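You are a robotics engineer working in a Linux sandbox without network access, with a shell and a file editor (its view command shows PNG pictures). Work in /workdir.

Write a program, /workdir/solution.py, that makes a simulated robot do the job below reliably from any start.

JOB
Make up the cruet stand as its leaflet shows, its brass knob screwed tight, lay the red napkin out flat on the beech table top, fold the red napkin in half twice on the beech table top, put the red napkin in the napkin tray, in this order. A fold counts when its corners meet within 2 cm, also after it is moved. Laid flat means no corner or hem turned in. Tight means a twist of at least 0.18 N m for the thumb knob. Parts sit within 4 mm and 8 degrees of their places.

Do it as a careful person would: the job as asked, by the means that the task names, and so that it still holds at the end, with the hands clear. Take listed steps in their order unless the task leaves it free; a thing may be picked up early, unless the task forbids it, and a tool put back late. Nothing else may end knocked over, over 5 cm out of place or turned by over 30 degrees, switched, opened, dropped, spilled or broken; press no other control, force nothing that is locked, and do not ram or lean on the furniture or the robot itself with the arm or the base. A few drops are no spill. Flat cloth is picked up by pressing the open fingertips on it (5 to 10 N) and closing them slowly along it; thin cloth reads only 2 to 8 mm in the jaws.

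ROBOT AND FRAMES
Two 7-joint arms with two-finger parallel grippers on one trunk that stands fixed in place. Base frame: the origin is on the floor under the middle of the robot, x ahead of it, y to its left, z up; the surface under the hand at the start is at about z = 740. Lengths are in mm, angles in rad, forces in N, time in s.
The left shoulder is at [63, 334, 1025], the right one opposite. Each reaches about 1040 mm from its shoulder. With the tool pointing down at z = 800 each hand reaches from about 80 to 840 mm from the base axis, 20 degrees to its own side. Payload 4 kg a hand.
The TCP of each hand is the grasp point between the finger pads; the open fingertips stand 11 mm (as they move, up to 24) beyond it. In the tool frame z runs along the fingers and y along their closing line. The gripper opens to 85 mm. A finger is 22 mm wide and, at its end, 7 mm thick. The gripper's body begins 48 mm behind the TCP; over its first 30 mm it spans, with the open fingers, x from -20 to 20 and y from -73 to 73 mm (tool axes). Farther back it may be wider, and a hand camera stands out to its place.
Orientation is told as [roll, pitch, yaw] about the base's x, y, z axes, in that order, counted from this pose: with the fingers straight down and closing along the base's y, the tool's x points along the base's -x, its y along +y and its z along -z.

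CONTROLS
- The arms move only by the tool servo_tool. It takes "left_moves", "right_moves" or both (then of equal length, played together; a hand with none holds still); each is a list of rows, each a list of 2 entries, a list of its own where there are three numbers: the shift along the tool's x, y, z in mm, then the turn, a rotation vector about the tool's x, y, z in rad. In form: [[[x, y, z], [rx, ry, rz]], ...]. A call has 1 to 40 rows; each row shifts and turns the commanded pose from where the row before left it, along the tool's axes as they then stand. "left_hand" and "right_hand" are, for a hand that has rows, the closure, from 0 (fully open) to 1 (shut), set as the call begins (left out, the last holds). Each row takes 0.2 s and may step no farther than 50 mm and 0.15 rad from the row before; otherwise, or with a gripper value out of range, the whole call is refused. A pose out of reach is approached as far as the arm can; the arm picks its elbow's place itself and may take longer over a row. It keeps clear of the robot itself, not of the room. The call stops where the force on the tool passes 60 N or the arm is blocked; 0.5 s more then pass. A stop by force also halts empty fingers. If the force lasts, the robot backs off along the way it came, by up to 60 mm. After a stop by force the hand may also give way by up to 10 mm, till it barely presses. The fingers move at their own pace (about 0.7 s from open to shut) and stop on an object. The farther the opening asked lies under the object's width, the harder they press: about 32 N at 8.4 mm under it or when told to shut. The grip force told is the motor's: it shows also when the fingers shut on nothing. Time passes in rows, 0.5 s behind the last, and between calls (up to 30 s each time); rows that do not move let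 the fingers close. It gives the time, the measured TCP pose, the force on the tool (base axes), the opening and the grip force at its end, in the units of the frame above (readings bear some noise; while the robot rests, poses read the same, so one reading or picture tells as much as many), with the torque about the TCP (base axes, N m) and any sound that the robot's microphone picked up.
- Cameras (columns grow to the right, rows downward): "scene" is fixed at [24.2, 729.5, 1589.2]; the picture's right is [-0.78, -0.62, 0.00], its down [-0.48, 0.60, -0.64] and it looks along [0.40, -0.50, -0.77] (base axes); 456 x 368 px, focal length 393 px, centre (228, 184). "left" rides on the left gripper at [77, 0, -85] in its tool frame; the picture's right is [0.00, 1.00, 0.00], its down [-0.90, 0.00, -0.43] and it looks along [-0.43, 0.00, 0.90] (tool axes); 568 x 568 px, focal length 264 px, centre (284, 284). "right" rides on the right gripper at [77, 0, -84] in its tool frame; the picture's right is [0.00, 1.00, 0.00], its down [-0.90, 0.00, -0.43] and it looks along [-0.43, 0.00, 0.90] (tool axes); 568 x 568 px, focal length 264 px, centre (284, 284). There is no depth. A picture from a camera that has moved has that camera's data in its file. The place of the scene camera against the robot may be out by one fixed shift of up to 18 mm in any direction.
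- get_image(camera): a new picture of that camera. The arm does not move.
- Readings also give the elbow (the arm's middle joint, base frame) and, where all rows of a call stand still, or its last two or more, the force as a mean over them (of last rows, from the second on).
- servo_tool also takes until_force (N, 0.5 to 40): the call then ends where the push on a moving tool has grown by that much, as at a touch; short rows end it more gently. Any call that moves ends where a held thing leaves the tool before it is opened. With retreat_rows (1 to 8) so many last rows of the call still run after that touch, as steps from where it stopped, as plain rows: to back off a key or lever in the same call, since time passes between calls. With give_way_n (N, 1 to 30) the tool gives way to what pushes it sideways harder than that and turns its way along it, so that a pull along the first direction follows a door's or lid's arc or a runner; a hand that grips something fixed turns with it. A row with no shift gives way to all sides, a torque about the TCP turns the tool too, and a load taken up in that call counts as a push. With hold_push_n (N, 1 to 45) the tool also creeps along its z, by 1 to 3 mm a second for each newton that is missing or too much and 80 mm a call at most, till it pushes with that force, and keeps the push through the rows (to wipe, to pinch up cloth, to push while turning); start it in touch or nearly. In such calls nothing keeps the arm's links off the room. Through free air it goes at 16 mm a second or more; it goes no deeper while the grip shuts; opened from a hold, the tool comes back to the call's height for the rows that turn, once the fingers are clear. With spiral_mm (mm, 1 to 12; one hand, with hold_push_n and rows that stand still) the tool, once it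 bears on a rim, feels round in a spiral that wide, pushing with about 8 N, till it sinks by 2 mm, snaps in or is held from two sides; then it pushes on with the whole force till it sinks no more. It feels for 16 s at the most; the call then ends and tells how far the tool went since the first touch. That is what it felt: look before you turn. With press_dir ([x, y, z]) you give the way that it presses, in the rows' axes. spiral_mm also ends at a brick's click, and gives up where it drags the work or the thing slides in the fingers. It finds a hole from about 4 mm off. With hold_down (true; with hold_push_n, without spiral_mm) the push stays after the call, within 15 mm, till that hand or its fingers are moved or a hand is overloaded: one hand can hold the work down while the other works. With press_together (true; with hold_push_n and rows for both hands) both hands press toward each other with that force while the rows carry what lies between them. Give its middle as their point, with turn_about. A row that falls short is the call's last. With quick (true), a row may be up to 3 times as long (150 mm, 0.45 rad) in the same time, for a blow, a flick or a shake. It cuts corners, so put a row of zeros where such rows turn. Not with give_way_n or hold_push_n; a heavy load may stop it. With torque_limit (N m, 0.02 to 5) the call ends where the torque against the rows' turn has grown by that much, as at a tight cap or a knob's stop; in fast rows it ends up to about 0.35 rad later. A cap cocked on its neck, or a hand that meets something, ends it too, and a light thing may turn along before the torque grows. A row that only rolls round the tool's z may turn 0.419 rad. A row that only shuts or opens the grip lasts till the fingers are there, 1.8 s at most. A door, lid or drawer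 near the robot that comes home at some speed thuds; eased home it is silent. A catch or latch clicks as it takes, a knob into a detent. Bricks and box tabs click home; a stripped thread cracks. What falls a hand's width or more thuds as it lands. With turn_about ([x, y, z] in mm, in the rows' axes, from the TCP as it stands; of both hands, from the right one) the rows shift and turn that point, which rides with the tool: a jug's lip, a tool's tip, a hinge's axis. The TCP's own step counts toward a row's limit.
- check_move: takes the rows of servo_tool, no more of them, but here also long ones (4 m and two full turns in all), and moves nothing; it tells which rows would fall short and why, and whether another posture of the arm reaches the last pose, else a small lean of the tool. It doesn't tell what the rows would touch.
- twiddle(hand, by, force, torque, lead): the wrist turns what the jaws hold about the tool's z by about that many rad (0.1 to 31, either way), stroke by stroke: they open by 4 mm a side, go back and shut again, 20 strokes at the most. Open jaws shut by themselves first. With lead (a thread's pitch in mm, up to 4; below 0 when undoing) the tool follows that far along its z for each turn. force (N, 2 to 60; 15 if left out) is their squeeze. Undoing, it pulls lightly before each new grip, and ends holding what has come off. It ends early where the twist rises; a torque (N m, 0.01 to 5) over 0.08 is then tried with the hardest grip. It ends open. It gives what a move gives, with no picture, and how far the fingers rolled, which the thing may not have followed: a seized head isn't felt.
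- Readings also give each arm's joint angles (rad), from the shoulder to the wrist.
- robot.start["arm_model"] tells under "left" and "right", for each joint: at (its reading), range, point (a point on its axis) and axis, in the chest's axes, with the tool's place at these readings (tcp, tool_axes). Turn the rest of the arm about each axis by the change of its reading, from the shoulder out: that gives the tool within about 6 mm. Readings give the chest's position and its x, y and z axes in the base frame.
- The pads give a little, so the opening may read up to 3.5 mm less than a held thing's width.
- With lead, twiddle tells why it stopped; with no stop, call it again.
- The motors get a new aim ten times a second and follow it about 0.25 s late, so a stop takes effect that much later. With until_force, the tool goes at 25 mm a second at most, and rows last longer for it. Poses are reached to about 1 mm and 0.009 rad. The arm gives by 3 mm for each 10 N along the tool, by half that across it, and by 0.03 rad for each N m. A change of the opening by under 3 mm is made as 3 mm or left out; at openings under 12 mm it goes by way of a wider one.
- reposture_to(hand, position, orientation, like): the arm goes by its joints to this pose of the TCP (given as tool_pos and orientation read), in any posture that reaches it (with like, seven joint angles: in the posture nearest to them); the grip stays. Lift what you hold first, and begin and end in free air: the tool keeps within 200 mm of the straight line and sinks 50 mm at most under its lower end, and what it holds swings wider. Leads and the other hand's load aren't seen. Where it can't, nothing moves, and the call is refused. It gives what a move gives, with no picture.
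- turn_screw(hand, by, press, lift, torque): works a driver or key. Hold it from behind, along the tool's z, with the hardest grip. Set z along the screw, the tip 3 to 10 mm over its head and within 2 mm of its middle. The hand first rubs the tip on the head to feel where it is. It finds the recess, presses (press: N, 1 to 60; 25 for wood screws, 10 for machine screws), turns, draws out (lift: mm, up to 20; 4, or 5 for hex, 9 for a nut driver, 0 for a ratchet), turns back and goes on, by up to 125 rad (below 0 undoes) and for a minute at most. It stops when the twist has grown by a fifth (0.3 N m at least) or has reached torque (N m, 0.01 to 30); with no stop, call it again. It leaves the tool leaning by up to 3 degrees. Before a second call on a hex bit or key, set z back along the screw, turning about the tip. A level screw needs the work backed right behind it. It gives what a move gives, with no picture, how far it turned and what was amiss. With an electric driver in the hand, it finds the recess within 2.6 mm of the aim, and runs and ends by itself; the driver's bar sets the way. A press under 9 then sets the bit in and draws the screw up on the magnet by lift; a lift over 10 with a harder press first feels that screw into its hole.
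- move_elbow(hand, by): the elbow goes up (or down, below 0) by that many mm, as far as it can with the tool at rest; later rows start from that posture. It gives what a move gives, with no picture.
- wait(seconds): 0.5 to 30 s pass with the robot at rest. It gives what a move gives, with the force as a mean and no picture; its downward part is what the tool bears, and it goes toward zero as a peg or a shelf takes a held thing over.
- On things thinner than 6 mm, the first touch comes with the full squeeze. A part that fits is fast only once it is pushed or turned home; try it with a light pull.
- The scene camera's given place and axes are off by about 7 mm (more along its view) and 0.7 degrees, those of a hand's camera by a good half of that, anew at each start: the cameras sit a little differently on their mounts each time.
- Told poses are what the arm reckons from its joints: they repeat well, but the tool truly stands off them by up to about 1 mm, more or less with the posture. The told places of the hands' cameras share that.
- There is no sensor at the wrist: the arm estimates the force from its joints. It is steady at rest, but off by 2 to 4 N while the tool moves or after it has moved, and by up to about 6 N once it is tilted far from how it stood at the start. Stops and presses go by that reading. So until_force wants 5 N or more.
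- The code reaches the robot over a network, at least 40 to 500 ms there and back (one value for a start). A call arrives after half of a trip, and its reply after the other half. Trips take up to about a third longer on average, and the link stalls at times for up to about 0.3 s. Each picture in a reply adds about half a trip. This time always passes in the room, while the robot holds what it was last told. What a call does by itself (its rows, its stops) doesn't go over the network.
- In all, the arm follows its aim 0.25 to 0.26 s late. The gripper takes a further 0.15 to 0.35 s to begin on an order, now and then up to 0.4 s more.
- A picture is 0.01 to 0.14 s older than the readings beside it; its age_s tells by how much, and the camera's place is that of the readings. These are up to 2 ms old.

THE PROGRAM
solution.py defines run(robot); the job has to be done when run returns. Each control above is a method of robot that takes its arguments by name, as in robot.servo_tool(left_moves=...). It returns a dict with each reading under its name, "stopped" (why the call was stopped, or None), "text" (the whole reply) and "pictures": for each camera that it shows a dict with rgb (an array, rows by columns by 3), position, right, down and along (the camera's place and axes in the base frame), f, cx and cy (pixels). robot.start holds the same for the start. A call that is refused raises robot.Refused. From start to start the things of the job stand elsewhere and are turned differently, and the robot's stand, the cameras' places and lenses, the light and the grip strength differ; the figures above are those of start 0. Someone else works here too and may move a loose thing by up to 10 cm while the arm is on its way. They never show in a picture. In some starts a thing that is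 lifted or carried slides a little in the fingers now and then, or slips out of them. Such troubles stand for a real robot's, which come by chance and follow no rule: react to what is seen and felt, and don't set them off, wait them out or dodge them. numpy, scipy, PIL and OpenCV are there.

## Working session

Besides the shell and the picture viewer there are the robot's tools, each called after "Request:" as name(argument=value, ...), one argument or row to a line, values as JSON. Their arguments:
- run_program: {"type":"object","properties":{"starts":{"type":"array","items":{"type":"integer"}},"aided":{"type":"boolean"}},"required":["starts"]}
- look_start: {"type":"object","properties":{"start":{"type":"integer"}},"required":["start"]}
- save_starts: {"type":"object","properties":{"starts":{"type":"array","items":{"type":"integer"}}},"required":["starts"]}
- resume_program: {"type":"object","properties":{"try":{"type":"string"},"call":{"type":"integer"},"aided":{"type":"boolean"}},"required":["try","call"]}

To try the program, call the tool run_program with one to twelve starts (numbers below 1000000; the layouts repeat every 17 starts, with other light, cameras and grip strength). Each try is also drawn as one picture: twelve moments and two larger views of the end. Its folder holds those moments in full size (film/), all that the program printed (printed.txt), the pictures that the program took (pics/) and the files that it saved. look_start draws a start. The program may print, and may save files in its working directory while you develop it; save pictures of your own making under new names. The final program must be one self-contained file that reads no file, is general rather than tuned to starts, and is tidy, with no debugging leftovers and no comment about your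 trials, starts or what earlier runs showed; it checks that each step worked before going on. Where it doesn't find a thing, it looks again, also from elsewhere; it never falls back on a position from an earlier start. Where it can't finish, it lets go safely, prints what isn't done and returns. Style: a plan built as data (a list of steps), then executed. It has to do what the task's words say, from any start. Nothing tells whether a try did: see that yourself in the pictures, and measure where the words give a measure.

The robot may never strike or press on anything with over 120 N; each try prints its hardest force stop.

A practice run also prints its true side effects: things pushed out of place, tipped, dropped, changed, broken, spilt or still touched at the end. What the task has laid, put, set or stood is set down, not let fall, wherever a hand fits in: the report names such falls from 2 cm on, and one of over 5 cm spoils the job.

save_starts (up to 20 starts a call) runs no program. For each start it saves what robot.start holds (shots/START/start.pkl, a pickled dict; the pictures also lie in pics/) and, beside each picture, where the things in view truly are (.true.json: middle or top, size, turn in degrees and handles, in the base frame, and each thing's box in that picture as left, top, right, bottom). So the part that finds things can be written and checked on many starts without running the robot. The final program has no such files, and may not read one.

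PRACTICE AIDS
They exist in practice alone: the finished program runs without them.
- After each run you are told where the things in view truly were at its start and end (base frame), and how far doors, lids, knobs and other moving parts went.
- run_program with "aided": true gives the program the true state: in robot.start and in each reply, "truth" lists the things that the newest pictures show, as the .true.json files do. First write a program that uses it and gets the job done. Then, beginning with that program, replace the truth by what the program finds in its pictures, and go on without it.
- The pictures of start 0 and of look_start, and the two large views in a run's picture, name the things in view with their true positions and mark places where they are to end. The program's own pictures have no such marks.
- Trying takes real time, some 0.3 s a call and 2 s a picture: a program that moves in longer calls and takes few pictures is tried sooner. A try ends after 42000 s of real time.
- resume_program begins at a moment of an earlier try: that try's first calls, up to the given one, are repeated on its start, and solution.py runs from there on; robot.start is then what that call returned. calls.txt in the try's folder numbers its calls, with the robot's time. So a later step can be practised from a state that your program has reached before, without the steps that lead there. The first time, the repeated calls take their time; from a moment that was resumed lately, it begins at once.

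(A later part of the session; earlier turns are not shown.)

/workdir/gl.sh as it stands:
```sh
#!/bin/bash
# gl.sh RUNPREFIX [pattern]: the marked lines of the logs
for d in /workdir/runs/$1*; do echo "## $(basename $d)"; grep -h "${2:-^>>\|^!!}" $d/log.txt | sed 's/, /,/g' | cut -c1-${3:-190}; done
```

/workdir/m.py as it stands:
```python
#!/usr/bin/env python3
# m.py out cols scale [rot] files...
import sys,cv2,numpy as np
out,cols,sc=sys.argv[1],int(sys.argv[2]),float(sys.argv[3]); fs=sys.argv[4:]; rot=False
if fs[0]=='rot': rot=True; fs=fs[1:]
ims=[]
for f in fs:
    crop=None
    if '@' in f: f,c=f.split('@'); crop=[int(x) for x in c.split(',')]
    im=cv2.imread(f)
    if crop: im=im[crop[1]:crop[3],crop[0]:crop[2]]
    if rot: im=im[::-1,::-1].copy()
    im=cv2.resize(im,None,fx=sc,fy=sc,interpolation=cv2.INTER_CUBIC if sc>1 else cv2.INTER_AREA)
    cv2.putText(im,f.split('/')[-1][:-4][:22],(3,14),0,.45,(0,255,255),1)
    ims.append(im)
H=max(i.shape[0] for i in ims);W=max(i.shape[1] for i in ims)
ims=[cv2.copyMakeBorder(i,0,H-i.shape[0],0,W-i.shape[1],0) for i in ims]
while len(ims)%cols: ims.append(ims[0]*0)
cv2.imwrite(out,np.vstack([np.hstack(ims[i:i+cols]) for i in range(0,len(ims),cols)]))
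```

Request:
run_program(
  starts=[0,1,2,3,5,6,7,8,11,13,14,15],
  aided=true,
)

```text
start 0: the program ran to its end; ended at 1944 s after 861 calls; force stops 0; side effects: tt napkin is still touched; picture: runs/108_start0/film.png
truly, at the start (base frame, mm): cruet stand middle [625.0, 358.0, 803.0], turned -108.0 degrees; handle post middle [487.0, 543.0, 796.0], turned -90.0 degrees; salt shaker middle [344.0, 370.0, 778.0], turned -42.0 degrees; pepper shaker middle [376.0, 288.0, 778.0], turned 62.0 degrees; sesame oil cruet middle [481.0, 378.0, 784.0], turned -110.0 degrees; rice vinegar cruet middle [376.0, 443.0, 784.0], turned -11.0 degrees; thumb knob middle [441.0, 585.0, 751.0], turned -153.0 degrees; red napkin middle [765.0, -213.0, 770.0], its own corners [[749.0, -84.0, 759.0], [663.0, -251.0, 756.0], [801.0, -341.0, 757.0], [862.0, -172.0, 757.0]], 32% lying open; beech table top top [648.0, 100.0, 740.0], turned -90.0 degrees; napkin tray top [458.0, -220.0, 745.0], turned -90.0 degrees; napkin tray middle [458.0, -220.0, 754.0], turned -90.0 degrees; peg board middle [457.0, 543.0, 755.0], turned -90.0 degrees; leaflet middle [848.0, 332.0, 873.0], turned -89.0 degrees
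truly, at the end (base frame, mm): cruet stand middle [622.0, 491.0, 803.0], turned -108.0 degrees; handle post middle [621.0, 491.0, 810.0], turned -66.0 degrees; salt shaker middle [596.0, 539.0, 790.0], turned -99.0 degrees; pepper shaker middle [573.0, 465.0, 790.0], turned 88.0 degrees; sesame oil cruet middle [671.0, 516.0, 796.0], turned 95.0 degrees; rice vinegar cruet middle [646.0, 443.0, 796.0], turned 106.0 degrees; thumb knob middle [622.0, 491.0, 865.0], turned -38.0 degrees; red napkin middle [458.0, 167.0, 953.0], its own corners [[463.0, 341.0, 835.0], [491.0, 273.0, 1059.0], [517.0, 23.0, 1075.0], [443.0, 59.0, 799.0]], 20% lying open; beech table top top [648.0, 100.0, 740.0], turned -90.0 degrees; napkin tray top [458.0, -220.0, 745.0], turned -90.0 degrees; napkin tray middle [458.0, -220.0, 754.0], turned -90.0 degrees; peg board middle [457.0, 543.0, 755.0], turned -90.0 degrees
Trouble with 'start the knob on the thread': stopped in row 3 (left hand): the held thing left the tool; the commanded pose is now the measured one
Trouble with 'start the knob on the thread': stopped in row 1 (left hand): the held thing left the tool; the commanded pose is now the measured one
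Trouble with 'put the rice vinegar cruet in its well': the rice vinegar cruet is not between the fingers
Trouble with 'lay the napkin out flat': the napkin would not lie flat
Trouble with 'lay the napkin out flat': the napkin is not in the left hand

start 1: the program ran to its end; ended at 1212 s after 535 calls; force stops 0; side effects: none; picture: runs/108_start1/film.png
truly, at the start (base frame, mm): cruet stand middle [659.0, 187.0, 803.0], turned -142.0 degrees; handle post middle [492.0, 449.0, 796.0], turned -94.0 degrees; salt shaker middle [414.0, 209.0, 778.0], turned 176.0 degrees; pepper shaker middle [530.0, 344.0, 778.0], turned -1.0 degrees; sesame oil cruet middle [402.0, 363.0, 784.0], turned -102.0 degrees; rice vinegar cruet middle [408.0, 120.0, 784.0], turned 19.0 degrees; thumb knob middle [589.0, 456.0, 751.0], turned 153.0 degrees; red napkin middle [741.0, -239.0, 770.0], its own corners [[677.0, -126.0, 759.0], [661.0, -313.0, 756.0], [822.0, -345.0, 757.0], [815.0, -165.0, 757.0]], 33% lying open; beech table top top [698.0, 50.0, 740.0], turned -90.0 degrees; napkin tray top [508.0, -270.0, 745.0], turned -90.0 degrees; napkin tray middle [508.0, -270.0, 754.0], turned -90.0 degrees; peg board middle [462.0, 451.0, 755.0], turned -94.0 degrees; linen basket middle [740.0, -240.0, 758.0], turned -89.0 degrees; leaflet middle [898.0, 199.0, 873.0], turned -91.0 degrees
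truly, at the end (base frame, mm): cruet stand middle [661.0, 444.0, 803.0], turned -142.0 degrees; handle post middle [661.0, 444.0, 810.0], turned -32.0 degrees; salt shaker middle [668.0, 499.0, 790.0], turned 78.0 degrees; pepper shaker middle [607.0, 451.0, 790.0], turned -8.0 degrees; sesame oil cruet middle [717.0, 437.0, 796.0], turned 78.0 degrees; rice vinegar cruet middle [655.0, 389.0, 796.0], turned 97.0 degrees; thumb knob middle [661.0, 444.0, 865.0], turned 125.0 degrees; red napkin middle [517.0, 70.0, 752.0], its own corners [[453.0, 17.0, 760.0], [416.0, 72.0, 743.0], [635.0, -61.0, 743.0], [437.0, 129.0, 741.0]], 27% lying open; beech table top top [698.0, 50.0, 740.0], turned -90.0 degrees; napkin tray top [508.0, -270.0, 745.0], turned -90.0 degrees; napkin tray middle [508.0, -270.0, 754.0], turned -90.0 degrees; peg board middle [462.0, 451.0, 755.0], turned -94.0 degrees; linen basket middle [739.0, -240.0, 758.0], turned -89.0 degrees
Trouble with 'start the knob on the thread': the knob missed the rod
Trouble with 'start the knob on the thread': stopped in row 3 (left hand): the held thing left the tool; the commanded pose is now the measured one
Trouble with 'fold the napkin in half': the napkin is not in the left hand
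Trouble with 'fold the napkin in half': stopped in row 1 (left hand): the arm was blocked (hand on the other arm); the commanded pose is now the measured one
Trouble with 'fold the napkin in half': stopped in row 1 (left hand): the arm was blocked (hand on the other arm); the commanded pose is now the measured one
Not done: fold the napkin in half; fold the napkin in half again; put the napkin in the tray

start 2: the program ran to its end; ended at 277 s after 137 calls; force stops 0; side effects: none; picture: runs/108_start2/film.png
truly, at the start (base frame, mm): cruet stand middle [568.0, 281.0, 803.0], turned -31.0 degrees; handle post middle [463.0, 506.0, 796.0], turned -82.0 degrees; salt shaker middle [351.0, 174.0, 778.0], turned -4.0 degrees; pepper shaker middle [368.0, 572.0, 778.0], turned -167.0 degrees; sesame oil cruet middle [409.0, 251.0, 784.0], turned 179.0 degrees; rice vinegar cruet middle [576.0, 489.0, 784.0], turned 133.0 degrees; thumb knob middle [425.0, 579.0, 751.0], turned -160.0 degrees; red napkin middle [774.0, -150.0, 770.0], its own corners [[703.0, -42.0, 759.0], [700.0, -229.0, 756.0], [863.0, -250.0, 757.0], [843.0, -71.0, 757.0]], 32% lying open; beech table top top [648.0, 100.0, 740.0], turned -90.0 degrees; napkin tray top [458.0, -220.0, 745.0], turned -90.0 degrees; napkin tray middle [458.0, -220.0, 754.0], turned -90.0 degrees; linen basket middle [773.0, -151.0, 758.0], turned -85.0 degrees; peg board middle [433.0, 502.0, 755.0], turned -82.0 degrees
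truly, at the end (base frame, mm): cruet stand middle [568.0, 281.0, 803.0], turned -31.0 degrees; handle post middle [569.0, 281.0, 810.0], turned -98.0 degrees; salt shaker middle [351.0, 174.0, 778.0], turned -4.0 degrees; pepper shaker middle [368.0, 572.0, 778.0], turned -167.0 degrees; sesame oil cruet middle [409.0, 251.0, 784.0], turned 179.0 degrees; rice vinegar cruet middle [576.0, 489.0, 784.0], turned 133.0 degrees; thumb knob middle [425.0, 579.0, 751.0], turned -160.0 degrees; red napkin middle [774.0, -150.0, 770.0], its own corners [[703.0, -42.0, 759.0], [700.0, -229.0, 756.0], [863.0, -250.0, 757.0], [843.0, -71.0, 757.0]], 32% lying open; beech table top top [648.0, 100.0, 740.0], turned -90.0 degrees; napkin tray top [458.0, -220.0, 745.0], turned -90.0 degrees; peg board middle [433.0, 502.0, 755.0], turned -82.0 degrees; splash collar middle [423.0, -515.0, 753.0], turned -90.0 degrees; napkin tray middle [458.0, -220.0, 754.0], turned -90.0 degrees; pot ring middle [413.0, -680.0, 747.0], turned -90.0 degrees; enamel pot middle [598.0, -635.0, 781.0], turned -90.0 degrees
Trouble with 'start the knob on the thread': the thumb knob is no longer where it was
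Trouble with 'start the knob on the thread': the thumb knob is no longer where it was
Trouble with 'start the knob on the thread': the thumb knob is no longer where it was
Not done: start the knob on the thread; screw the knob down; bring the wells within reach; put the rice vinegar cruet in its well; put the sesame oil cruet in its well; put the pepper shaker in its well; put the salt shaker in its well; make room on the beech top; make sure the knob is tight; check the cruet stand; find the tray and the basket; lay the napkin out flat; fold the napkin in half; fold the napkin in half again; put the napkin in the tray

start 3: the program ran to its end; ended at 1142 s after 528 calls; force stops 0; side effects: none; picture: runs/108_start3/film.png
truly, at the start (base frame, mm): cruet stand middle [580.0, 233.0, 803.0], turned 65.0 degrees; handle post middle [446.0, 401.0, 796.0], turned -91.0 degrees; salt shaker middle [618.0, 411.0, 778.0], turned 162.0 degrees; pepper shaker middle [351.0, 205.0, 778.0], turned 147.0 degrees; sesame oil cruet middle [357.0, 575.0, 784.0], turned 18.0 degrees; rice vinegar cruet middle [540.0, 532.0, 784.0], turned 27.0 degrees; thumb knob middle [414.0, 284.0, 751.0], turned 123.0 degrees; red napkin middle [733.0, -199.0, 770.0], its own corners [[739.0, -69.0, 759.0], [627.0, -219.0, 756.0], [747.0, -331.0, 757.0], [835.0, -175.0, 757.0]], 32% lying open; beech table top top [598.0, 100.0, 740.0], turned -90.0 degrees; napkin tray top [408.0, -220.0, 745.0], turned -90.0 degrees; peg board middle [416.0, 402.0, 755.0], turned -91.0 degrees; napkin tray middle [408.0, -220.0, 754.0], turned -90.0 degrees; leaflet middle [807.0, 312.0, 873.0], turned -86.0 degrees
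truly, at the end (base frame, mm): cruet stand middle [580.0, 495.0, 803.0], turned 60.0 degrees; handle post middle [580.0, 495.0, 810.0], turned -87.0 degrees; salt shaker middle [595.0, 442.0, 790.0], turned -89.0 degrees; pepper shaker middle [634.0, 509.0, 790.0], turned -29.0 degrees; sesame oil cruet middle [527.0, 481.0, 796.0], turned 74.0 degrees; rice vinegar cruet middle [566.0, 549.0, 796.0], turned -52.0 degrees; thumb knob middle [580.0, 495.0, 865.0], turned 109.0 degrees; red napkin middle [395.0, -239.0, 755.0], its own corners [[319.0, -163.0, 746.0], [341.0, -163.0, 750.0], [307.0, -179.0, 747.0], [352.0, -188.0, 763.0]], 24% lying open; beech table top top [598.0, 100.0, 740.0], turned -90.0 degrees; napkin tray top [408.0, -220.0, 745.0], turned -90.0 degrees; napkin tray middle [408.0, -220.0, 754.0], turned -90.0 degrees; peg board middle [416.0, 402.0, 755.0], turned -91.0 degrees; splash collar middle [373.0, -515.0, 753.0], turned -90.0 degrees; linen basket middle [732.0, -199.0, 758.0], turned -121.0 degrees
All steps are done.

start 5: the program ran to its end; ended at 1622 s after 738 calls; force stops 0; side effects: none; picture: runs/108_start5/film.png
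truly, at the start (base frame, mm): cruet stand middle [660.0, 368.0, 803.0], turned 120.0 degrees; handle post middle [409.0, 408.0, 796.0], turned -94.0 degrees; salt shaker middle [703.0, 171.0, 778.0], turned -126.0 degrees; pepper shaker middle [574.0, 91.0, 778.0], turned 171.0 degrees; sesame oil cruet middle [377.0, 173.0, 784.0], turned -54.0 degrees; rice vinegar cruet middle [369.0, 282.0, 784.0], turned -117.0 degrees; thumb knob middle [306.0, 410.0, 751.0], turned -31.0 degrees; red napkin middle [753.0, -267.0, 770.0], its own corners [[737.0, -138.0, 759.0], [651.0, -304.0, 756.0], [788.0, -395.0, 757.0], [850.0, -227.0, 757.0]], 32% lying open; beech table top top [648.0, 0.0, 740.0], turned -90.0 degrees; napkin tray top [458.0, -320.0, 745.0], turned -90.0 degrees; napkin tray middle [458.0, -320.0, 754.0], turned -90.0 degrees; peg board middle [379.0, 410.0, 755.0], turned -94.0 degrees; leaflet middle [885.0, 261.0, 873.0], turned -90.0 degrees; linen basket middle [752.0, -267.0, 758.0], turned -111.0 degrees
truly, at the end (base frame, mm): cruet stand middle [694.0, 438.0, 803.0], turned 110.0 degrees; handle post middle [693.0, 438.0, 810.0], turned -101.0 degrees; salt shaker middle [744.0, 414.0, 790.0], turned 8.0 degrees; pepper shaker middle [717.0, 489.0, 790.0], turned 59.0 degrees; sesame oil cruet middle [671.0, 387.0, 796.0], turned 9.0 degrees; rice vinegar cruet middle [644.0, 461.0, 796.0], turned -116.0 degrees; thumb knob middle [694.0, 438.0, 865.0], turned -57.0 degrees; red napkin middle [514.0, 97.0, 742.0], its own corners [[359.0, 268.0, 741.0], [392.0, -4.0, 741.0], [666.0, -67.0, 741.0], [667.0, 244.0, 745.0]], 95% lying open; beech table top top [648.0, 0.0, 740.0], turned -90.0 degrees; napkin tray top [458.0, -320.0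, 745.0], turned -90.0 degrees; linen basket middle [750.0, -267.0, 758.0], turned -111.0 degrees; peg board middle [379.0, 410.0, 755.0], turned -95.0 degrees; napkin tray middle [458.0, -320.0, 754.0], turned -90.0 degrees; leaflet middle [885.0, 261.0, 873.0], turned -90.0 degrees
Trouble with 'lay the napkin out flat': the napkin would not lie flat

start 6: the program ran to its end; ended at 1365 s after 696 calls; force stops 0; side effects: none; picture: runs/108_start6/film.png
truly, at the start (base frame, mm): cruet stand middle [614.0, 238.0, 803.0], turned -89.0 degrees; handle post middle [415.0, 352.0, 796.0], turned -95.0 degrees; salt shaker middle [335.0, 126.0, 778.0], turned -148.0 degrees; pepper shaker middle [453.0, 258.0, 778.0], turned 80.0 degrees; sesame oil cruet middle [471.0, 168.0, 784.0], turned 32.0 degrees; rice vinegar cruet middle [530.0, 38.0, 784.0], turned -152.0 degrees; thumb knob middle [401.0, 398.0, 751.0], turned -5.0 degrees; red napkin middle [812.0, -315.0, 770.0], its own corners [[823.0, -186.0, 759.0], [705.0, -331.0, 756.0], [821.0, -448.0, 757.0], [915.0, -295.0, 757.0]], 32% lying open; beech table top top [648.0, -50.0, 740.0], turned -90.0 degrees; napkin tray top [458.0, -370.0, 745.0], turned -90.0 degrees; napkin tray middle [458.0, -370.0, 754.0], turned -90.0 degrees; peg board middle [385.0, 355.0, 755.0], turned -95.0 degrees
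truly, at the end (base frame, mm): cruet stand middle [621.0, 345.0, 803.0], turned -92.0 degrees; handle post middle [622.0, 344.0, 810.0], turned -84.0 degrees; salt shaker middle [584.0, 385.0, 790.0], turned 129.0 degrees; pepper shaker middle [581.0, 307.0, 790.0], turned 124.0 degrees; sesame oil cruet middle [663.0, 382.0, 796.0], turned -103.0 degrees; rice vinegar cruet middle [660.0, 304.0, 796.0], turned -18.0 degrees; thumb knob middle [621.0, 345.0, 865.0], turned 74.0 degrees; red napkin middle [458.0, -392.0, 756.0], its own corners [[373.0, -357.0, 746.0], [398.0, -328.0, 769.0], [399.0, -305.0, 748.0], [386.0, -343.0, 755.0]], 21% lying open; beech table top top [648.0, -50.0, 740.0], turned -90.0 degrees; napkin tray top [458.0, -370.0, 745.0], turned -90.0 degrees; napkin tray middle [458.0, -370.0, 754.0], turned -90.0 degrees; peg board middle [385.0, 355.0, 755.0], turned -95.0 degrees; splash collar middle [423.0, -665.0, 753.0], turned -90.0 degrees; linen basket middle [811.0, -315.0, 758.0], turned -123.0 degrees
Trouble with 'lay the napkin out flat': the right hand cannot reach [ 711. -140.  839.]
Trouble with 'lay the napkin out flat': the napkin is not in the right hand
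All steps are done.

start 7: the program ran to its end; ended at 1794 s after 754 calls; force stops 0; side effects: tt napkin is still touched; picture: runs/108_start7/film.png
truly, at the start (base frame, mm): cruet stand middle [691.0, 426.0, 803.0], turned -15.0 degrees; handle post middle [480.0, 469.0, 796.0], turned -109.0 degrees; salt shaker middle [400.0, 250.0, 778.0], turned -143.0 degrees; pepper shaker middle [570.0, 485.0, 778.0], turned -13.0 degrees; sesame oil cruet middle [482.0, 147.0, 784.0], turned 74.0 degrees; rice vinegar cruet middle [404.0, 376.0, 784.0], turned 89.0 degrees; thumb knob middle [642.0, 244.0, 751.0], turned -66.0 degrees; red napkin middle [789.0, -300.0, 770.0], its own corners [[721.0, -189.0, 759.0], [712.0, -376.0, 756.0], [874.0, -402.0, 757.0], [860.0, -223.0, 757.0]], 32% lying open; beech table top top [698.0, 50.0, 740.0], turned -90.0 degrees; napkin tray top [508.0, -270.0, 745.0], turned -90.0 degrees; napkin tray middle [508.0, -270.0, 754.0], turned -90.0 degrees; peg board middle [451.0, 479.0, 755.0], turned -109.0 degrees; linen basket middle [788.0, -301.0, 758.0], turned -87.0 degrees
truly, at the end (base frame, mm): cruet stand middle [686.0, 452.0, 803.0], turned -14.0 degrees; handle post middle [686.0, 452.0, 810.0], turned -45.0 degrees; salt shaker middle [639.0, 423.0, 790.0], turned -119.0 degrees; pepper shaker middle [714.0, 404.0, 790.0], turned 108.0 degrees; sesame oil cruet middle [658.0, 499.0, 796.0], turned 16.0 degrees; rice vinegar cruet middle [734.0, 480.0, 796.0], turned -48.0 degrees; thumb knob middle [686.0, 452.0, 865.0], turned -20.0 degrees; red napkin middle [532.0, 75.0, 746.0], its own corners [[428.0, 222.0, 741.0], [435.0, 215.0, 744.0], [493.0, -66.0, 762.0], [505.0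, -67.0, 741.0]], 46% lying open; beech table top top [698.0, 50.0, 740.0], turned -90.0 degrees; napkin tray top [508.0, -270.0, 745.0], turned -90.0 degrees; napkin tray middle [508.0, -270.0, 754.0], turned -90.0 degrees; linen basket middle [788.0, -301.0, 758.0], turned -87.0 degrees; splash collar middle [473.0, -565.0, 753.0], turned -90.0 degrees
Trouble with 'start the knob on the thread': the knob missed the rod
Trouble with 'start the knob on the thread': the thumb knob is no longer where it was
Trouble with 'lay the napkin out flat': the napkin is not in the left hand

start 8: the program ran to its end; ended at 1165 s after 455 calls; force stops 0; side effects: none; picture: runs/108_start8/film.png
truly, at the start (base frame, mm): cruet stand middle [722.0, 333.0, 803.0], turned 86.0 degrees; handle post middle [576.0, 414.0, 796.0], turned -94.0 degrees; salt shaker middle [560.0, 324.0, 778.0], turned 139.0 degrees; pepper shaker middle [465.0, 137.0, 778.0], turned -166.0 degrees; sesame oil cruet middle [462.0, 338.0, 784.0], turned 166.0 degrees; rice vinegar cruet middle [605.0, 94.0, 784.0], turned 30.0 degrees; thumb knob middle [544.0, 172.0, 751.0], turned 118.0 degrees; red napkin middle [842.0, -280.0, 770.0], its own corners [[729.0, -217.0, 759.0], [812.0, -384.0, 756.0], [966.0, -328.0, 757.0], [867.0, -178.0, 757.0]], 32% lying open; beech table top top [748.0, 0.0, 740.0], turned -90.0 degrees; napkin tray top [558.0, -320.0, 745.0], turned -90.0 degrees; peg board middle [546.0, 416.0, 755.0], turned -94.0 degrees; napkin tray middle [558.0, -320.0, 754.0], turned -90.0 degrees
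truly, at the end (base frame, mm): cruet stand middle [723.0, 395.0, 803.0], turned 91.0 degrees; handle post middle [723.0, 395.0, 810.0], turned -86.0 degrees; salt shaker middle [763.0, 358.0, 790.0], turned -73.0 degrees; pepper shaker middle [760.0, 435.0, 790.0], turned 57.0 degrees; sesame oil cruet middle [685.0, 356.0, 796.0], turned -128.0 degrees; rice vinegar cruet middle [683.0, 434.0, 796.0], turned -17.0 degrees; thumb knob middle [723.0, 395.0, 865.0], turned 135.0 degrees; red napkin middle [590.0, 93.0, 742.0], its own corners [[449.0, 266.0, 741.0], [425.0, -37.0, 741.0], [736.0, -67.0, 741.0], [744.0, 240.0, 741.0]], 93% lying open; beech table top top [748.0, 0.0, 740.0], turned -90.0 degrees; linen basket middle [841.0, -282.0, 758.0], turned -57.0 degrees; napkin tray middle [558.0, -320.0, 754.0], turned -90.0 degrees; peg board middle [546.0, 416.0, 755.0], turned -94.0 degrees
Trouble with 'lay the napkin out flat': the right hand cannot reach [445. 245. 774.]
Trouble while letting go: the right hand cannot reach [471. 194. 910.]
Trouble with 'lay the napkin out flat': the left hand cannot reach [452.  25. 834.]
Trouble with 'lay the napkin out flat': the left hand cannot reach [463. -31. 834.]
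Not done: lay the napkin out flat; fold the napkin in half; fold the napkin in half again; put the napkin in the tray

start 11: the program ran to its end; ended at 898 s after 267 calls; force stops 0; side effects: none; picture: runs/108_start11/film.png
truly, at the start (base frame, mm): cruet stand middle [611.0, 259.0, 803.0], turned -75.0 degrees; handle post middle [358.0, 446.0, 796.0], turned -90.0 degrees; salt shaker middle [397.0, 312.0, 778.0], turned -30.0 degrees; pepper shaker middle [563.0, 85.0, 778.0], turned 154.0 degrees; sesame oil cruet middle [321.0, 279.0, 784.0], turned -99.0 degrees; rice vinegar cruet middle [333.0, 134.0, 784.0], turned 38.0 degrees; thumb knob middle [450.0, 394.0, 751.0], turned -83.0 degrees; red napkin middle [721.0, -228.0, 770.0], its own corners [[686.0, -103.0, 759.0], [625.0, -281.0, 756.0], [775.0, -350.0, 757.0], [810.0, -174.0, 757.0]], 32% lying open; beech table top top [598.0, 0.0, 740.0], turned -90.0 degrees; napkin tray top [408.0, -320.0, 745.0], turned -90.0 degrees; napkin tray middle [408.0, -320.0, 754.0], turned -90.0 degrees; peg board middle [328.0, 446.0, 755.0], turned -90.0 degrees; leaflet middle [827.0, 230.0, 873.0], turned -90.0 degrees; linen basket middle [719.0, -229.0, 758.0], turned -102.0 degrees
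truly, at the end (base frame, mm): cruet stand middle [611.0, 259.0, 803.0], turned -77.0 degrees; handle post middle [611.0, 259.0, 810.0], turned -93.0 degrees; salt shaker middle [397.0, 312.0, 778.0], turned -30.0 degrees; pepper shaker middle [563.0, 85.0, 778.0], turned 154.0 degrees; sesame oil cruet middle [297.0, 356.0, 758.0], turned -162.0 degrees; rice vinegar cruet middle [659.0, 229.0, 796.0], turned -177.0 degrees; thumb knob middle [611.0, 259.0, 865.0], turned -107.0 degrees; red napkin middle [721.0, -228.0, 770.0], its own corners [[686.0, -103.0, 759.0], [625.0, -281.0, 756.0], [775.0, -350.0, 757.0], [810.0, -174.0, 757.0]], 32% lying open; beech table top top [598.0, 0.0, 740.0], turned -90.0 degrees; napkin tray top [408.0, -320.0, 745.0], turned -90.0 degrees; peg board middle [328.0, 446.0, 755.0], turned -90.0 degrees; napkin tray middle [408.0, -320.0, 754.0], turned -90.0 degrees; splash collar middle [373.0, -615.0, 753.0], turned -90.0 degrees
Trouble with 'start the knob on the thread': the knob missed the rod
Trouble with 'put the sesame oil cruet in its well': stopped in row 3 (left hand): the held thing left the tool; the commanded pose is now the measured one
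Trouble with 'put the sesame oil cruet in its well': there is no room for the fingers around the sesame oil cruet
Trouble with 'put the sesame oil cruet in its well': there is no room for the fingers around the sesame oil cruet
Not done: put the sesame oil cruet in its well; put the pepper shaker in its well; put the salt shaker in its well; make room on the beech top; make sure the knob is tight; check the cruet stand; find the tray and the basket; lay the napkin out flat; fold the napkin in half; fold the napkin in half again; put the napkin in the tray

start 13: the program ran to its end; ended at 1149 s after 455 calls; force stops 0; side effects: none; picture: runs/108_start13/film.png
truly, at the start (base frame, mm): cruet stand middle [671.0, 417.0, 803.0], turned 101.0 degrees; handle post middle [466.0, 494.0, 796.0], turned -102.0 degrees; salt shaker middle [585.0, 541.0, 778.0], turned -48.0 degrees; pepper shaker middle [565.0, 174.0, 778.0], turned 53.0 degrees; sesame oil cruet middle [415.0, 179.0, 784.0], turned 151.0 degrees; rice vinegar cruet middle [404.0, 423.0, 784.0], turned 0.0 degrees; thumb knob middle [404.0, 589.0, 751.0], turned 107.0 degrees; red napkin middle [766.0, -114.0, 770.0], its own corners [[735.0, 12.0, 759.0], [669.0, -163.0, 756.0], [816.0, -238.0, 757.0], [857.0, -63.0, 757.0]], 32% lying open; beech table top top [698.0, 100.0, 740.0], turned -90.0 degrees; napkin tray top [508.0, -220.0, 745.0], turned -90.0 degrees; peg board middle [436.0, 500.0, 755.0], turned -102.0 degrees; napkin tray middle [508.0, -220.0, 754.0], turned -90.0 degrees
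truly, at the end (base frame, mm): cruet stand middle [671.0, 494.0, 803.0], turned 107.0 degrees; handle post middle [671.0, 493.0, 810.0], turned -72.0 degrees; salt shaker middle [720.0, 467.0, 790.0], turned 100.0 degrees; pepper shaker middle [698.0, 543.0, 790.0], turned -68.0 degrees; sesame oil cruet middle [645.0, 444.0, 796.0], turned -143.0 degrees; rice vinegar cruet middle [623.0, 519.0, 796.0], turned -24.0 degrees; thumb knob middle [671.0, 494.0, 865.0], turned 114.0 degrees; red napkin middle [430.0, 245.0, 744.0], its own corners [[482.0, 414.0, 761.0], [593.0, 203.0, 742.0], [384.0, 34.0, 741.0], [511.0, 290.0, 745.0]], 54% lying open; beech table top top [698.0, 100.0, 740.0], turned -90.0 degrees; napkin tray top [508.0, -220.0, 745.0], turned -90.0 degrees; peg board middle [439.0, 521.0, 755.0], turned -109.0 degrees; linen basket middle [765.0, -114.0, 758.0], turned -105.0 degrees; napkin tray middle [508.0, -220.0, 754.0], turned -90.0 degrees; leaflet middle [921.0, 282.0, 873.0], turned -86.0 degrees
Trouble with 'lay the napkin out flat': the napkin is not in the right hand
Trouble with 'lay the napkin out flat': the napkin is not in the right hand
Trouble with 'lay the napkin out flat': the right hand cannot reach [558. 221. 770.]
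Not done: lay the napkin out flat; fold the napkin in half; fold the napkin in half again; put the napkin in the tray

start 14: the program ran to its end; ended at 1184 s after 566 calls; force stops 0; side effects: none; picture: runs/108_start14/film.png
truly, at the start (base frame, mm): cruet stand middle [667.0, 110.0, 803.0], turned -113.0 degrees; handle post middle [538.0, 392.0, 796.0], turned -74.0 degrees; salt shaker middle [517.0, 266.0, 778.0], turned 53.0 degrees; pepper shaker middle [479.0, 38.0, 778.0], turned 44.0 degrees; sesame oil cruet middle [444.0, 277.0, 784.0], turned -143.0 degrees; rice vinegar cruet middle [600.0, 284.0, 784.0], turned 17.0 degrees; thumb knob middle [612.0, 341.0, 751.0], turned -60.0 degrees; red napkin middle [799.0, -371.0, 770.0], its own corners [[808.0, -242.0, 759.0], [691.0, -388.0, 756.0], [808.0, -504.0, 757.0], [901.0, -351.0, 757.0]], 32% lying open; beech table top top [698.0, -50.0, 740.0], turned -90.0 degrees; napkin tray top [508.0, -370.0, 745.0], turned -90.0 degrees; napkin tray middle [508.0, -370.0, 754.0], turned -90.0 degrees; peg board middle [509.0, 383.0, 755.0], turned -74.0 degrees; linen basket middle [797.0, -372.0, 758.0], turned -122.0 degrees
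truly, at the end (base frame, mm): cruet stand middle [670.0, 346.0, 803.0], turned -114.0 degrees; handle post middle [670.0, 345.0, 810.0], turned -23.0 degrees; salt shaker middle [650.0, 397.0, 790.0], turned -29.0 degrees; pepper shaker middle [618.0, 326.0, 790.0], turned 67.0 degrees; sesame oil cruet middle [723.0, 365.0, 796.0], turned 59.0 degrees; rice vinegar cruet middle [690.0, 293.0, 796.0], turned 121.0 degrees; thumb knob middle [670.0, 346.0, 865.0], turned 35.0 degrees; red napkin middle [502.0, -370.0, 753.0], its own corners [[356.0, -451.0, 776.0], [516.0, -258.0, 771.0], [450.0, -281.0, 752.0], [458.0, -263.0, 746.0]], 32% lying open; beech table top top [698.0, -50.0, 740.0], turned -90.0 degrees; napkin tray top [508.0, -370.0, 745.0], turned -90.0 degrees; napkin tray middle [508.0, -370.0, 754.0], turned -90.0 degrees; peg board middle [509.0, 383.0, 755.0], turned -74.0 degrees; linen basket middle [797.0, -372.0, 758.0], turned -122.0 degrees; splash collar middle [473.0, -665.0, 753.0], turned -90.0 degrees
Trouble with 'lay the napkin out flat': the right hand cannot reach [ 710. -181.  839.]
Trouble with 'lay the napkin out flat': the napkin is not in the left hand
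All steps are done.

start 15: the program ran to its end; ended at 100 s after 44 calls; force stops 0; side effects: none; picture: runs/108_start15/film.png
truly, at the start (base frame, mm): cruet stand middle [669.0, 289.0, 803.0], turned 38.0 degrees; handle post middle [435.0, 493.0, 796.0], turned -93.0 degrees; salt shaker middle [427.0, 377.0, 778.0], turned -131.0 degrees; pepper shaker middle [499.0, 169.0, 778.0], turned 22.0 degrees; sesame oil cruet middle [603.0, 469.0, 784.0], turned -74.0 degrees; rice vinegar cruet middle [436.0, 311.0, 784.0], turned -118.0 degrees; thumb knob middle [355.0, 541.0, 751.0], turned 91.0 degrees; red napkin middle [724.0, -161.0, 770.0], its own corners [[630.0, -71.0, 759.0], [669.0, -254.0, 756.0], [833.0, -237.0, 757.0], [773.0, -68.0, 757.0]], 31% lying open; beech table top top [648.0, 50.0, 740.0], turned -90.0 degrees; napkin tray top [458.0, -270.0, 745.0], turned -90.0 degrees; napkin tray middle [458.0, -270.0, 754.0], turned -90.0 degrees; linen basket middle [723.0, -162.0, 758.0], turned -72.0 degrees; peg board middle [405.0, 495.0, 755.0], turned -94.0 degrees
truly, at the end (base frame, mm): cruet stand middle [669.0, 289.0, 803.0], turned 38.0 degrees; handle post middle [435.0, 493.0, 796.0], turned -93.0 degrees; salt shaker middle [427.0, 377.0, 778.0], turned -131.0 degrees; pepper shaker middle [499.0, 169.0, 778.0], turned 22.0 degrees; sesame oil cruet middle [603.0, 469.0, 784.0], turned -74.0 degrees; rice vinegar cruet middle [436.0, 311.0, 784.0], turned -118.0 degrees; thumb knob middle [355.0, 541.0, 751.0], turned 91.0 degrees; red napkin middle [724.0, -161.0, 770.0], its own corners [[630.0, -71.0, 759.0], [669.0, -254.0, 756.0], [833.0, -237.0, 757.0], [773.0, -68.0, 757.0]], 31% lying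 open; beech table top top [648.0, 50.0, 740.0], turned -90.0 degrees; napkin tray top [458.0, -270.0, 745.0], turned -90.0 degrees; splash collar middle [423.0, -565.0, 753.0], turned -90.0 degrees; napkin tray middle [458.0, -270.0, 754.0], turned -90.0 degrees
Trouble with 'find the cruet stand and its parts': the left hand cannot reach [650. 290. 930.]
Trouble with 'find the cruet stand and its parts': the left hand cannot reach [650. 290. 930.]
Trouble with 'find the cruet stand and its parts': the left hand cannot reach [ 614.   65. 1090.]
Not done: find the cruet stand and its parts; put the post over the rod; start the knob on the thread; screw the knob down; bring the wells within reach; put the rice vinegar cruet in its well; put the sesame oil cruet in its well; put the pepper shaker in its well; put the salt shaker in its well; make room on the beech top; make sure the knob is tight; check the cruet stand; find the tray and the basket; lay the napkin out flat; fold the napkin in half; fold the napkin in half again; put the napkin in the tray
```

```bash
cd /workdir; for s in 3 6 14 1; do ./gl.sh 108_start$s\\b 2>/dev/null >/dev/null; echo "## $s"; grep -h '^>>\|^!!' runs/108_start$s/log.txt | sed 's/, /,/g' | grep -v 'same\|taut\|laid \|unpinched' | sed 's/ tips.*//' | cut -c1-150; done
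```

```text
## 3
>> == check the cruet stand: True call 252 real 12 min
>> look call 268 t 702.6 open 0.32 area 0.288 [[739,-69,759],[627,-219,756],[747,-331,757],[835,-175,757]]
>> look call 290 t 741.0 open 0.45 area 0.417 [[331,291,741],[473,56,741],[626,2,741],[594,161,741]]
>> look call 325 t 804.9 open 0.67 area 0.632 [[326,336,742],[444,90,741],[389,-102,741],[568,159,741]]
>> look call 362 t 873.1 open 0.97 area 0.922 [[669,274,741],[355,242,745],[364,-66,743],[674,-38,741]]
>> look call 398 t 943.2 open 1.0 area 0.951 [[641,279,741],[321,270,744],[318,-45,741],[636,-32,741]]
>> == lay the napkin out flat: True call 398 real 22 min
>>   trailing #422 [[409,267,741],[471,218,904],[470,-24,910],[425,-39,741]]
>>   goals [409,264,741] [397,-44,741]
>>   over     #428 [[398,266,741],[468,228,796],[459,-7,797],[481,-36,741]]
>>   goals [397,268,741] [447,-38,741]
>>   over     #433 01 [376,267,741] [28,-24,1] 32 [483,-32,741] [-42,27,0]
>> strip call 445 t 1008.8 open 0.48 area 0.454 01 [377,259,741] [20,7,4] 32 [485,-30,741] [-41,-12,1]
>> == fold the napkin in half: True call 445 real 25 min
>>   lean 0.7
>>   scooped  #470 01 [376,257,741] [20,7,4] 32 [479,-16,740] [-26,-7,26]
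>>   down     #476 01 [382,283,741] [21,3,3] 23 [400,248,781] [14,-21,7]
>>   opened   #481 order 0123 [382,283,741] [[22,5,5],[-9,-14,12],[36,-33,31]] SPREAD 57 48
>> packet call 491 t 1090.9 open 0.26 area 0.241 order 0213 [382,284,741] [[-16,-12,1],[22,5,6],[29,-22,15]] SPREAD 48 46
>> == fold the napkin in half again: True call 491 real 28 min
>>   scooped  #514 order 0213 [372,290,741] [[-13,-14,2],[21,5,6],[26,-26,21]] SPREAD 45 40
>>   drag     #517 order 0213 [320,1,741] [[-12,-14,0],[22,3,5],[29,-11,10]] SPREAD 42 41
>>   drag     #519 order 0213 [315,-112,746] [[-10,-17,0],[22,1,5],[32,-7,9]] SPREAD 44 43
>>   drag     #521 order 0213 [320,-167,746] [[-10,-16,0],[23,-1,4],[32,-20,14]] SPREAD 44 42
>>   drag     #523 order 0213 [319,-163,746] [[-12,-16,1],[23,-1,4],[31,-26,19]] SPREAD 47 44
>> stowed call 528 t 1141.4 open 0.24 area 0.228 order 0213 [319,-163,746] [[-12,-16,1],[22,0,4],[33,-25,17]] SPREAD 48 45
>> == put the napkin in the tray: True call 528 real 30 min
## 6
>> == check the cruet stand: True call 255 real 13 min
>> look call 269 t 662.9 open 0.32 area 0.268 [[823,-186,759],[705,-331,756],[821,-448,757],[915,-295,757]]
!! FAILED the right hand cannot reach [ 711. -140.  839.]
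>> look call 298 t 717.6 open 0.45 area 0.403 [[358,8,741],[606,-112,741],[729,-96,741],[609,-20,741]]
>> look call 334 t 777.5 open 0.64 area 0.598 [[319,170,741],[444,-75,741],[444,-213,741],[545,67,741]]
>> look call 371 t 841.2 open 0.95 area 0.909 [[368,175,741],[371,-136,742],[671,-144,741],[659,153,741]]
>> look call 405 t 901.7 open 0.98 area 0.949 [[313,153,741],[323,-163,743],[636,-154,741],[614,141,741]]
>> look call 438 t 961.2 open 0.99 area 0.946 [[322,160,741],[321,-156,743],[634,-160,741],[622,137,741]]
>> look call 474 t 1022.8 open 0.97 area 0.926 [[314,127,741],[324,-160,743],[639,-151,741],[610,145,741]]
!! FAILED the napkin is not in the right hand
>> look call 499 t 1079.9 open 0.34 area 0.283 [[345,52,741],[555,-118,741],[376,-22,745],[589,125,750]]
>> look call 530 t 1135.2 open 0.6 area 0.565 [[494,182,747],[520,-125,741],[348,-126,758],[306,123,755]]
>> look call 565 t 1197.3 open 0.97 area 0.92 [[676,145,743],[668,-164,741],[362,-159,741],[379,142,755]]
>> == lay the napkin out flat: True call 565 real 34 min
>>   trailing #595 [[410,113,741],[417,-186,741],[464,-157,910],[481,77,918]]
>>   goals [399,110,741] [404,-182,741]
>>   over     #601 [[408,117,741],[422,-188,741],[458,-148,802],[470,88,811]]
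>>   goals [405,120,741] [421,-186,741]
>>   over     #606 03 [403,119,741] [13,-29,10] 21 [413,-146,741] [9,-43,1]
>> strip call 618 t 1256.1 open 0.51 area 0.46 03 [402,124,741] [5,0,8] 12 [421,-192,741] [-7,12,1]
>> == fold the napkin in half: True call 618 real 36 min
>>   lean 0.7
>>   scooped  #639 03 [402,123,741] [5,1,8] 12 [441,-161,747] [-17,25,28]
>>   down     #645 order 0312 [402,124,741] [[5,1,9],[27,-35,29],[7,-2,36]] SPREAD 52 44
>>   opened   #650 order 0321 [402,124,741] [[6,0,11],[10,12,18],[11,-31,30]] SPREAD 44 43
>> packet call 660 t 1326.4 open 0.25 area 0.214 order 0231 [402,124,741] [[10,25,4],[4,4,4],[15,7,25]] SPREAD 29 26
>> == fold the napkin in half again: True call 660 real 38 min
>>   scooped  #682 order 0321 [399,128,741] [[4,3,7],[12,26,10],[15,5,26]] SPREAD 30 28
>>   drag     #685 order 0231 [378,-183,741] [[25,51,0],[7,10,7],[23,36,19]] SPREAD 56 56
>>   drag     #687 32 [385,-290,753] [17,60,20] 01 [374,-308,746] [25,52,43]
>>   drag     #689 order 0231 [375,-359,746] [[28,52,1],[12,15,7],[24,31,21]] SPREAD 59 59
>>   drag     #691 order 0231 [374,-357,746] [[27,51,2],[13,13,9],[25,28,23]] SPREAD 57 57
>> stowed call 696 t 1364.7 open 0.21 area 0.181 order 0231 [373,-357,746] [[26,52,2],[13,14,9],[25,29,23]] SPREAD 58 58
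>> == put the napkin in the tray: True call 696 real 41 min
## 14
>> == check the cruet stand: True call 263 real 13 min
>> look call 277 t 720.9 open 0.32 area 0.267 [[808,-242,759],[691,-388,756],[808,-504,757],[901,-351,757]]
!! FAILED the right hand cannot reach [ 710. -181.  839.]
>> look call 305 t 774.0 open 0.49 area 0.444 [[410,-12,746],[600,-189,741],[786,-169,741],[653,-152,741]]
!! FAILED the napkin is not in the left hand
>> look call 334 t 824.9 open 0.38 area 0.367 [[591,-34,741],[516,-174,751],[397,23,754],[590,-146,749]]
>> look call 372 t 887.3 open 0.65 area 0.609 [[561,-178,745],[457,41,754],[708,191,758],[581,-48,742]]
>> look call 405 t 950.7 open 0.89 area 0.856 [[676,-180,745],[394,-115,741],[372,138,741],[679,135,741]]
>> look call 438 t 1013.1 open 0.97 area 0.938 [[691,-161,741],[382,-126,758],[399,179,741],[689,158,741]]
>> == lay the napkin out flat: True call 438 real 25 min
>>   trailing #464 [[459,-217,741],[520,-177,913],[519,74,911],[479,70,741]]
>>   goals [446,70,741] [446,-235,741]
>>   over     #470 [[440,-225,741],[505,-205,803],[505,43,800],[515,64,741]]
>>   goals [508,79,741] [440,-228,741]
>>   over     #475 32 [514,63,741] [-13,-12,5] 01 [436,-227,741] [10,31,5]
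>> strip call 489 t 1085.6 open 0.5 area 0.477 32 [503,110,741] [-5,-21,8] 01 [427,-196,741] [19,-16,8]
>> == fold the napkin in half: True call 489 real 27 min
>>   lean 0.7
>>   scooped  #508 32 [500,111,741] [-2,-22,7] 01 [444,-192,746] [10,17,17]
>>   down     #514 [[405,-126,749],[517,94,772],[493,94,760],[499,112,741]]
>>   opened   #519 [[405,-128,751],[529,99,768],[486,93,754],[498,112,741]]
>> packet call 529 t 1141.8 open 0.36 area 0.336 [[399,-97,752],[545,139,753],[484,97,747],[492,115,741]]
>> == fold the napkin in half again: True call 529 real 29 min
>>   scooped  #552 [[425,-108,750],[537,134,756],[479,98,748],[487,116,741]]
>>   drag     #555 [[379,-244,757],[515,-75,754],[454,-108,747],[462,-91,741]]
>>   drag     #557 [[369,-338,767],[522,-181,746],[455,-208,746],[463,-193,741]]
>>   drag     #559 [[361,-405,768],[512,-261,773],[449,-284,752],[456,-266,746]]
>>   drag     #561 [[356,-436,777],[515,-258,770],[450,-281,752],[458,-263,746]]
>> stowed call 566 t 1183.8 open 0.32 area 0.297 [[356,-451,776],[516,-258,771],[450,-281,752],[458,-263,746]]
>> == put the napkin in the tray: True call 566 real 31 min
## 1
!! FAILED the knob missed the rod
!! FAILED stopped in row 3 (left hand): the held thing left the tool; the commanded pose is now the measured one
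>> == check the cruet stand: True call 362 real 15 min
>> look call 377 t 918.2 open 0.33 area 0.285 [[677,-126,759],[661,-313,756],[822,-345,757],[815,-165,757]]
>> look call 400 t 956.4 open 0.45 area 0.411 [[390,299,741],[506,35,741],[643,-30,741],[511,21,741]]
>> look call 438 t 1024.8 open 0.58 area 0.551 [[430,301,750],[478,84,753],[433,-87,741],[601,183,744]]
>> look call 473 t 1095.7 open 0.97 area 0.935 [[379,277,745],[382,-37,741],[688,-52,741],[688,262,742]]
>> == lay the napkin out flat: True call 473 real 23 min
!! FAILED the napkin is not in the left hand
!! FAILED stopped in row 1 (left hand): the arm was blocked (hand on the other arm); the commanded pose is now the measured one
!! FAILED stopped in row 1 (left hand): the arm was blocked (hand on the other arm); the commanded pose is now the measured one
>> == fold the napkin in half: False call 535 real 26 min
```

```bash
cd /workdir && python3 m.py v/a.png 4 0.8 $(for s in 3 6 14; do ls runs/108_start$s/s*look.png | tail -1; ls runs/108_start$s/s*trailings.png runs/108_start$s/s*strip.png runs/108_start$s/s*packet.png; done); for s in 7 5 0 8 13; do echo "## $s"; grep -h '^>>\|^!!' runs/108_start$s/log.txt | sed 's/, /,/g' | grep -v 'same\|taut\|laid \|unpinched\|knob' | sed 's/ tips.*//; s/ t [0-9.]* / /' | cut -c1-130; done
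```

```text
## 7
>> == check the cruet stand: True call 335 real 16 min
>> look call 351 open 0.32 area 0.264 [[721,-189,759],[712,-376,756],[874,-402,757],[860,-223,757]]
>> look call 372 open 0.42 area 0.372 [[373,235,753],[550,13,741],[641,-105,741],[564,-6,741]]
>> look call 409 open 0.6 area 0.548 [[684,282,742],[484,115,741],[627,-128,741],[570,47,741]]
>> look call 446 open 0.47 area 0.412 [[706,292,750],[517,115,741],[675,-83,741],[496,89,741]]
>> look call 485 open 0.54 area 0.486 [[673,338,751],[539,103,741],[697,-90,742],[481,115,742]]
>> look call 518 open 0.83 area 0.787 [[370,226,753],[656,190,741],[679,-81,741],[377,-77,742]]
!! FAILED the napkin is not in the left hand
>> look call 548 open 0.39 area 0.357 [[533,111,751],[702,96,741],[436,57,765],[521,-91,741]]
>> look call 582 open 0.83 area 0.796 [[669,171,747],[361,205,741],[363,-95,765],[610,-100,741]]
>> look call 616 open 0.67 area 0.627 [[619,61,741],[464,321,741],[467,140,746],[395,-76,741]]
>> look call 651 open 0.96 area 0.91 [[709,-80,747],[694,230,741],[379,206,743],[408,-90,758]]
>> look call 686 open 0.97 area 0.945 [[685,236,746],[372,217,741],[380,-99,744],[680,-74,756]]
>> == lay the napkin out flat: True call 686 real 46 min
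>>   trailing #711 [[444,203,741],[523,162,903],[527,-78,911],[473,-74,741]]
>>   goals [440,205,741] [469,-96,741]
>>   over     #717 [[439,208,741],[501,178,795],[528,-56,799],[495,-89,741]]
>>   goals [435,210,741] [510,-96,741]
>>   over     #722 10 [451,173,741] [-17,39,4] 32 [497,-89,741] [9,33,0]
>> strip call 735 open 0.49 area 0.455 01 [428,222,741] [6,-7,3] 32 [490,-89,741] [14,1,4]
>> == fold the napkin in half: True call 735 real 49 min
>>   lean 0.7
!! TIME CAP
## 5
>> == check the cruet stand: True call 266 real 12 min
>> look call 281 open 0.32 area 0.273 [[737,-138,759],[651,-304,756],[788,-395,757],[850,-227,757]]
>> look call 300 open 0.46 area 0.415 [[328,266,741],[461,29,742],[639,-3,741],[543,59,741]]
>> look call 337 open 0.45 area 0.416 [[629,325,741],[459,160,741],[646,-73,744],[470,141,744]]
>> look call 371 open 0.49 area 0.451 [[582,270,750],[323,242,741],[313,-57,741],[321,196,741]]
>> look call 408 open 0.5 area 0.458 [[598,267,741],[322,249,741],[313,-53,741],[321,195,741]]
>> look call 441 open 0.51 area 0.463 [[599,267,741],[323,245,741],[312,-57,741],[320,208,741]]
>> look call 475 open 0.5 area 0.457 [[584,279,741],[337,233,741],[315,-59,741],[321,196,741]]
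>> look call 512 open 0.49 area 0.447 [[669,334,748],[461,140,741],[632,-105,741],[474,127,741]]
>> look call 545 open 0.49 area 0.449 [[573,293,748],[317,232,741],[314,-61,741],[304,190,741]]
!! FAILED the napkin would not lie flat
>> look call 587 open 0.44 area 0.4 [[639,368,744],[474,127,759],[633,-88,741],[457,136,741]]
>> look call 609 open 0.45 area 0.4 [[596,366,745],[308,277,753],[326,2,741],[325,284,741]]
>> look call 629 open 0.32 area 0.282 [[579,350,745],[300,251,746],[355,229,751],[306,260,741]]
>> look call 664 open 0.4 area 0.367 [[348,271,742],[354,-15,741],[257,16,710],[470,-12,744]]
>> look call 702 open 0.9 area 0.869 [[667,262,741],[425,197,741],[370,-79,741],[671,-46,746]]
>> look call 737 open 0.95 area 0.918 [[359,268,741],[392,-4,741],[666,-67,741],[667,244,745]]
!! TIME CAP
## 0
!! FAILED stopped in row 3 (left hand): the held thing left the tool; the commanded pose is now the measured one
!! FAILED stopped in row 1 (left hand): the held thing left the tool; the commanded pose is now the measured one
!! FAILED the rice vinegar cruet is not between the fingers
>> == check the cruet stand: True call 455 real 19 min
>> look call 471 open 0.32 area 0.268 [[749,-84,759],[663,-251,756],[801,-341,757],[862,-172,757]]
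>> look call 494 open 0.37 area 0.327 [[321,341,746],[497,104,741],[601,32,741],[542,125,741]]
>> look call 529 open 0.43 area 0.384 [[370,381,741],[483,213,744],[317,-16,744],[484,215,741]]
>> look call 564 open 0.92 area 0.889 [[373,318,749],[378,18,748],[678,7,741],[643,287,744]]
>> look call 598 open 0.91 area 0.871 [[625,309,748],[328,310,741],[323,-3,741],[602,19,741]]
>> look call 634 open 0.91 area 0.884 [[337,318,744],[325,31,741],[617,-25,741],[608,272,741]]
>> look call 668 open 0.97 area 0.936 [[355,328,742],[351,22,746],[664,6,741],[633,290,742]]
>> look call 703 open 0.95 area 0.921 [[313,291,750],[318,4,742],[631,1,741],[603,287,741]]
>> look call 737 open 0.95 area 0.911 [[626,322,748],[325,312,743],[324,-6,741],[612,35,741]]
!! FAILED the napkin would not lie flat
>> look call 780 open 0.93 area 0.899 [[624,322,748],[321,313,745],[324,51,741],[604,28,741]]
!! FAILED the napkin is not in the left hand
>> look call 814 open 0.3 area 0.279 [[473,200,747],[367,170,756],[537,212,743],[602,66,744]]
>> look call 847 open 0.48 area 0.466 [[433,145,741],[316,308,751],[525,102,745],[315,18,748]]
!! TIME CAP
## 8
>> == check the cruet stand: True call 271 real 14 min
>> look call 291 open 0.32 area 0.281 [[729,-217,759],[812,-384,756],[966,-328,757],[867,-178,757]]
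!! FAILED the right hand cannot reach [445. 245. 774.]
>> look call 318 open 0.41 area 0.369 [[423,42,741],[513,-10,741],[692,-74,741],[607,13,741]]
!! FAILED the left hand cannot reach [452.  25. 834.]
>> look call 334 open 0.41 area 0.368 [[423,42,741],[513,-10,741],[692,-74,741],[607,13,741]]
>> look call 368 open 0.46 area 0.409 [[447,350,741],[605,146,741],[435,-81,742],[620,150,741]]
>> look call 406 open 0.51 area 0.456 [[477,267,741],[728,220,741],[747,-68,745],[742,233,741]]
>> look call 443 open 0.93 area 0.903 [[449,266,741],[425,-37,741],[736,-67,741],[744,240,741]]
!! FAILED the left hand cannot reach [463. -31. 834.]
>> == lay the napkin out flat: False call 455 real 28 min
## 13
>> == check the cruet stand: True call 267 real 14 min
>> look call 282 open 0.32 area 0.267 [[735,12,759],[669,-163,756],[816,-238,757],[857,-63,757]]
>> look call 304 open 0.37 area 0.336 [[365,357,742],[567,184,741],[619,79,742],[576,171,741]]
!! FAILED the napkin is not in the right hand
>> look call 332 open 0.28 area 0.246 [[378,226,741],[562,169,741],[646,159,744],[558,200,740]]
!! FAILED the napkin is not in the right hand
>> look call 363 open 0.29 area 0.269 [[471,315,741],[622,238,741],[489,139,742],[557,214,773]]
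>> look call 405 open 0.41 area 0.341 [[346,383,672],[523,216,741],[402,10,742],[524,214,746]]
>> look call 441 open 0.54 area 0.491 [[476,414,768],[593,203,742],[384,34,741],[511,290,745]]
!! FAILED the right hand cannot reach [558. 221. 770.]
>> == lay the napkin out flat: False call 455 real 28 min
```

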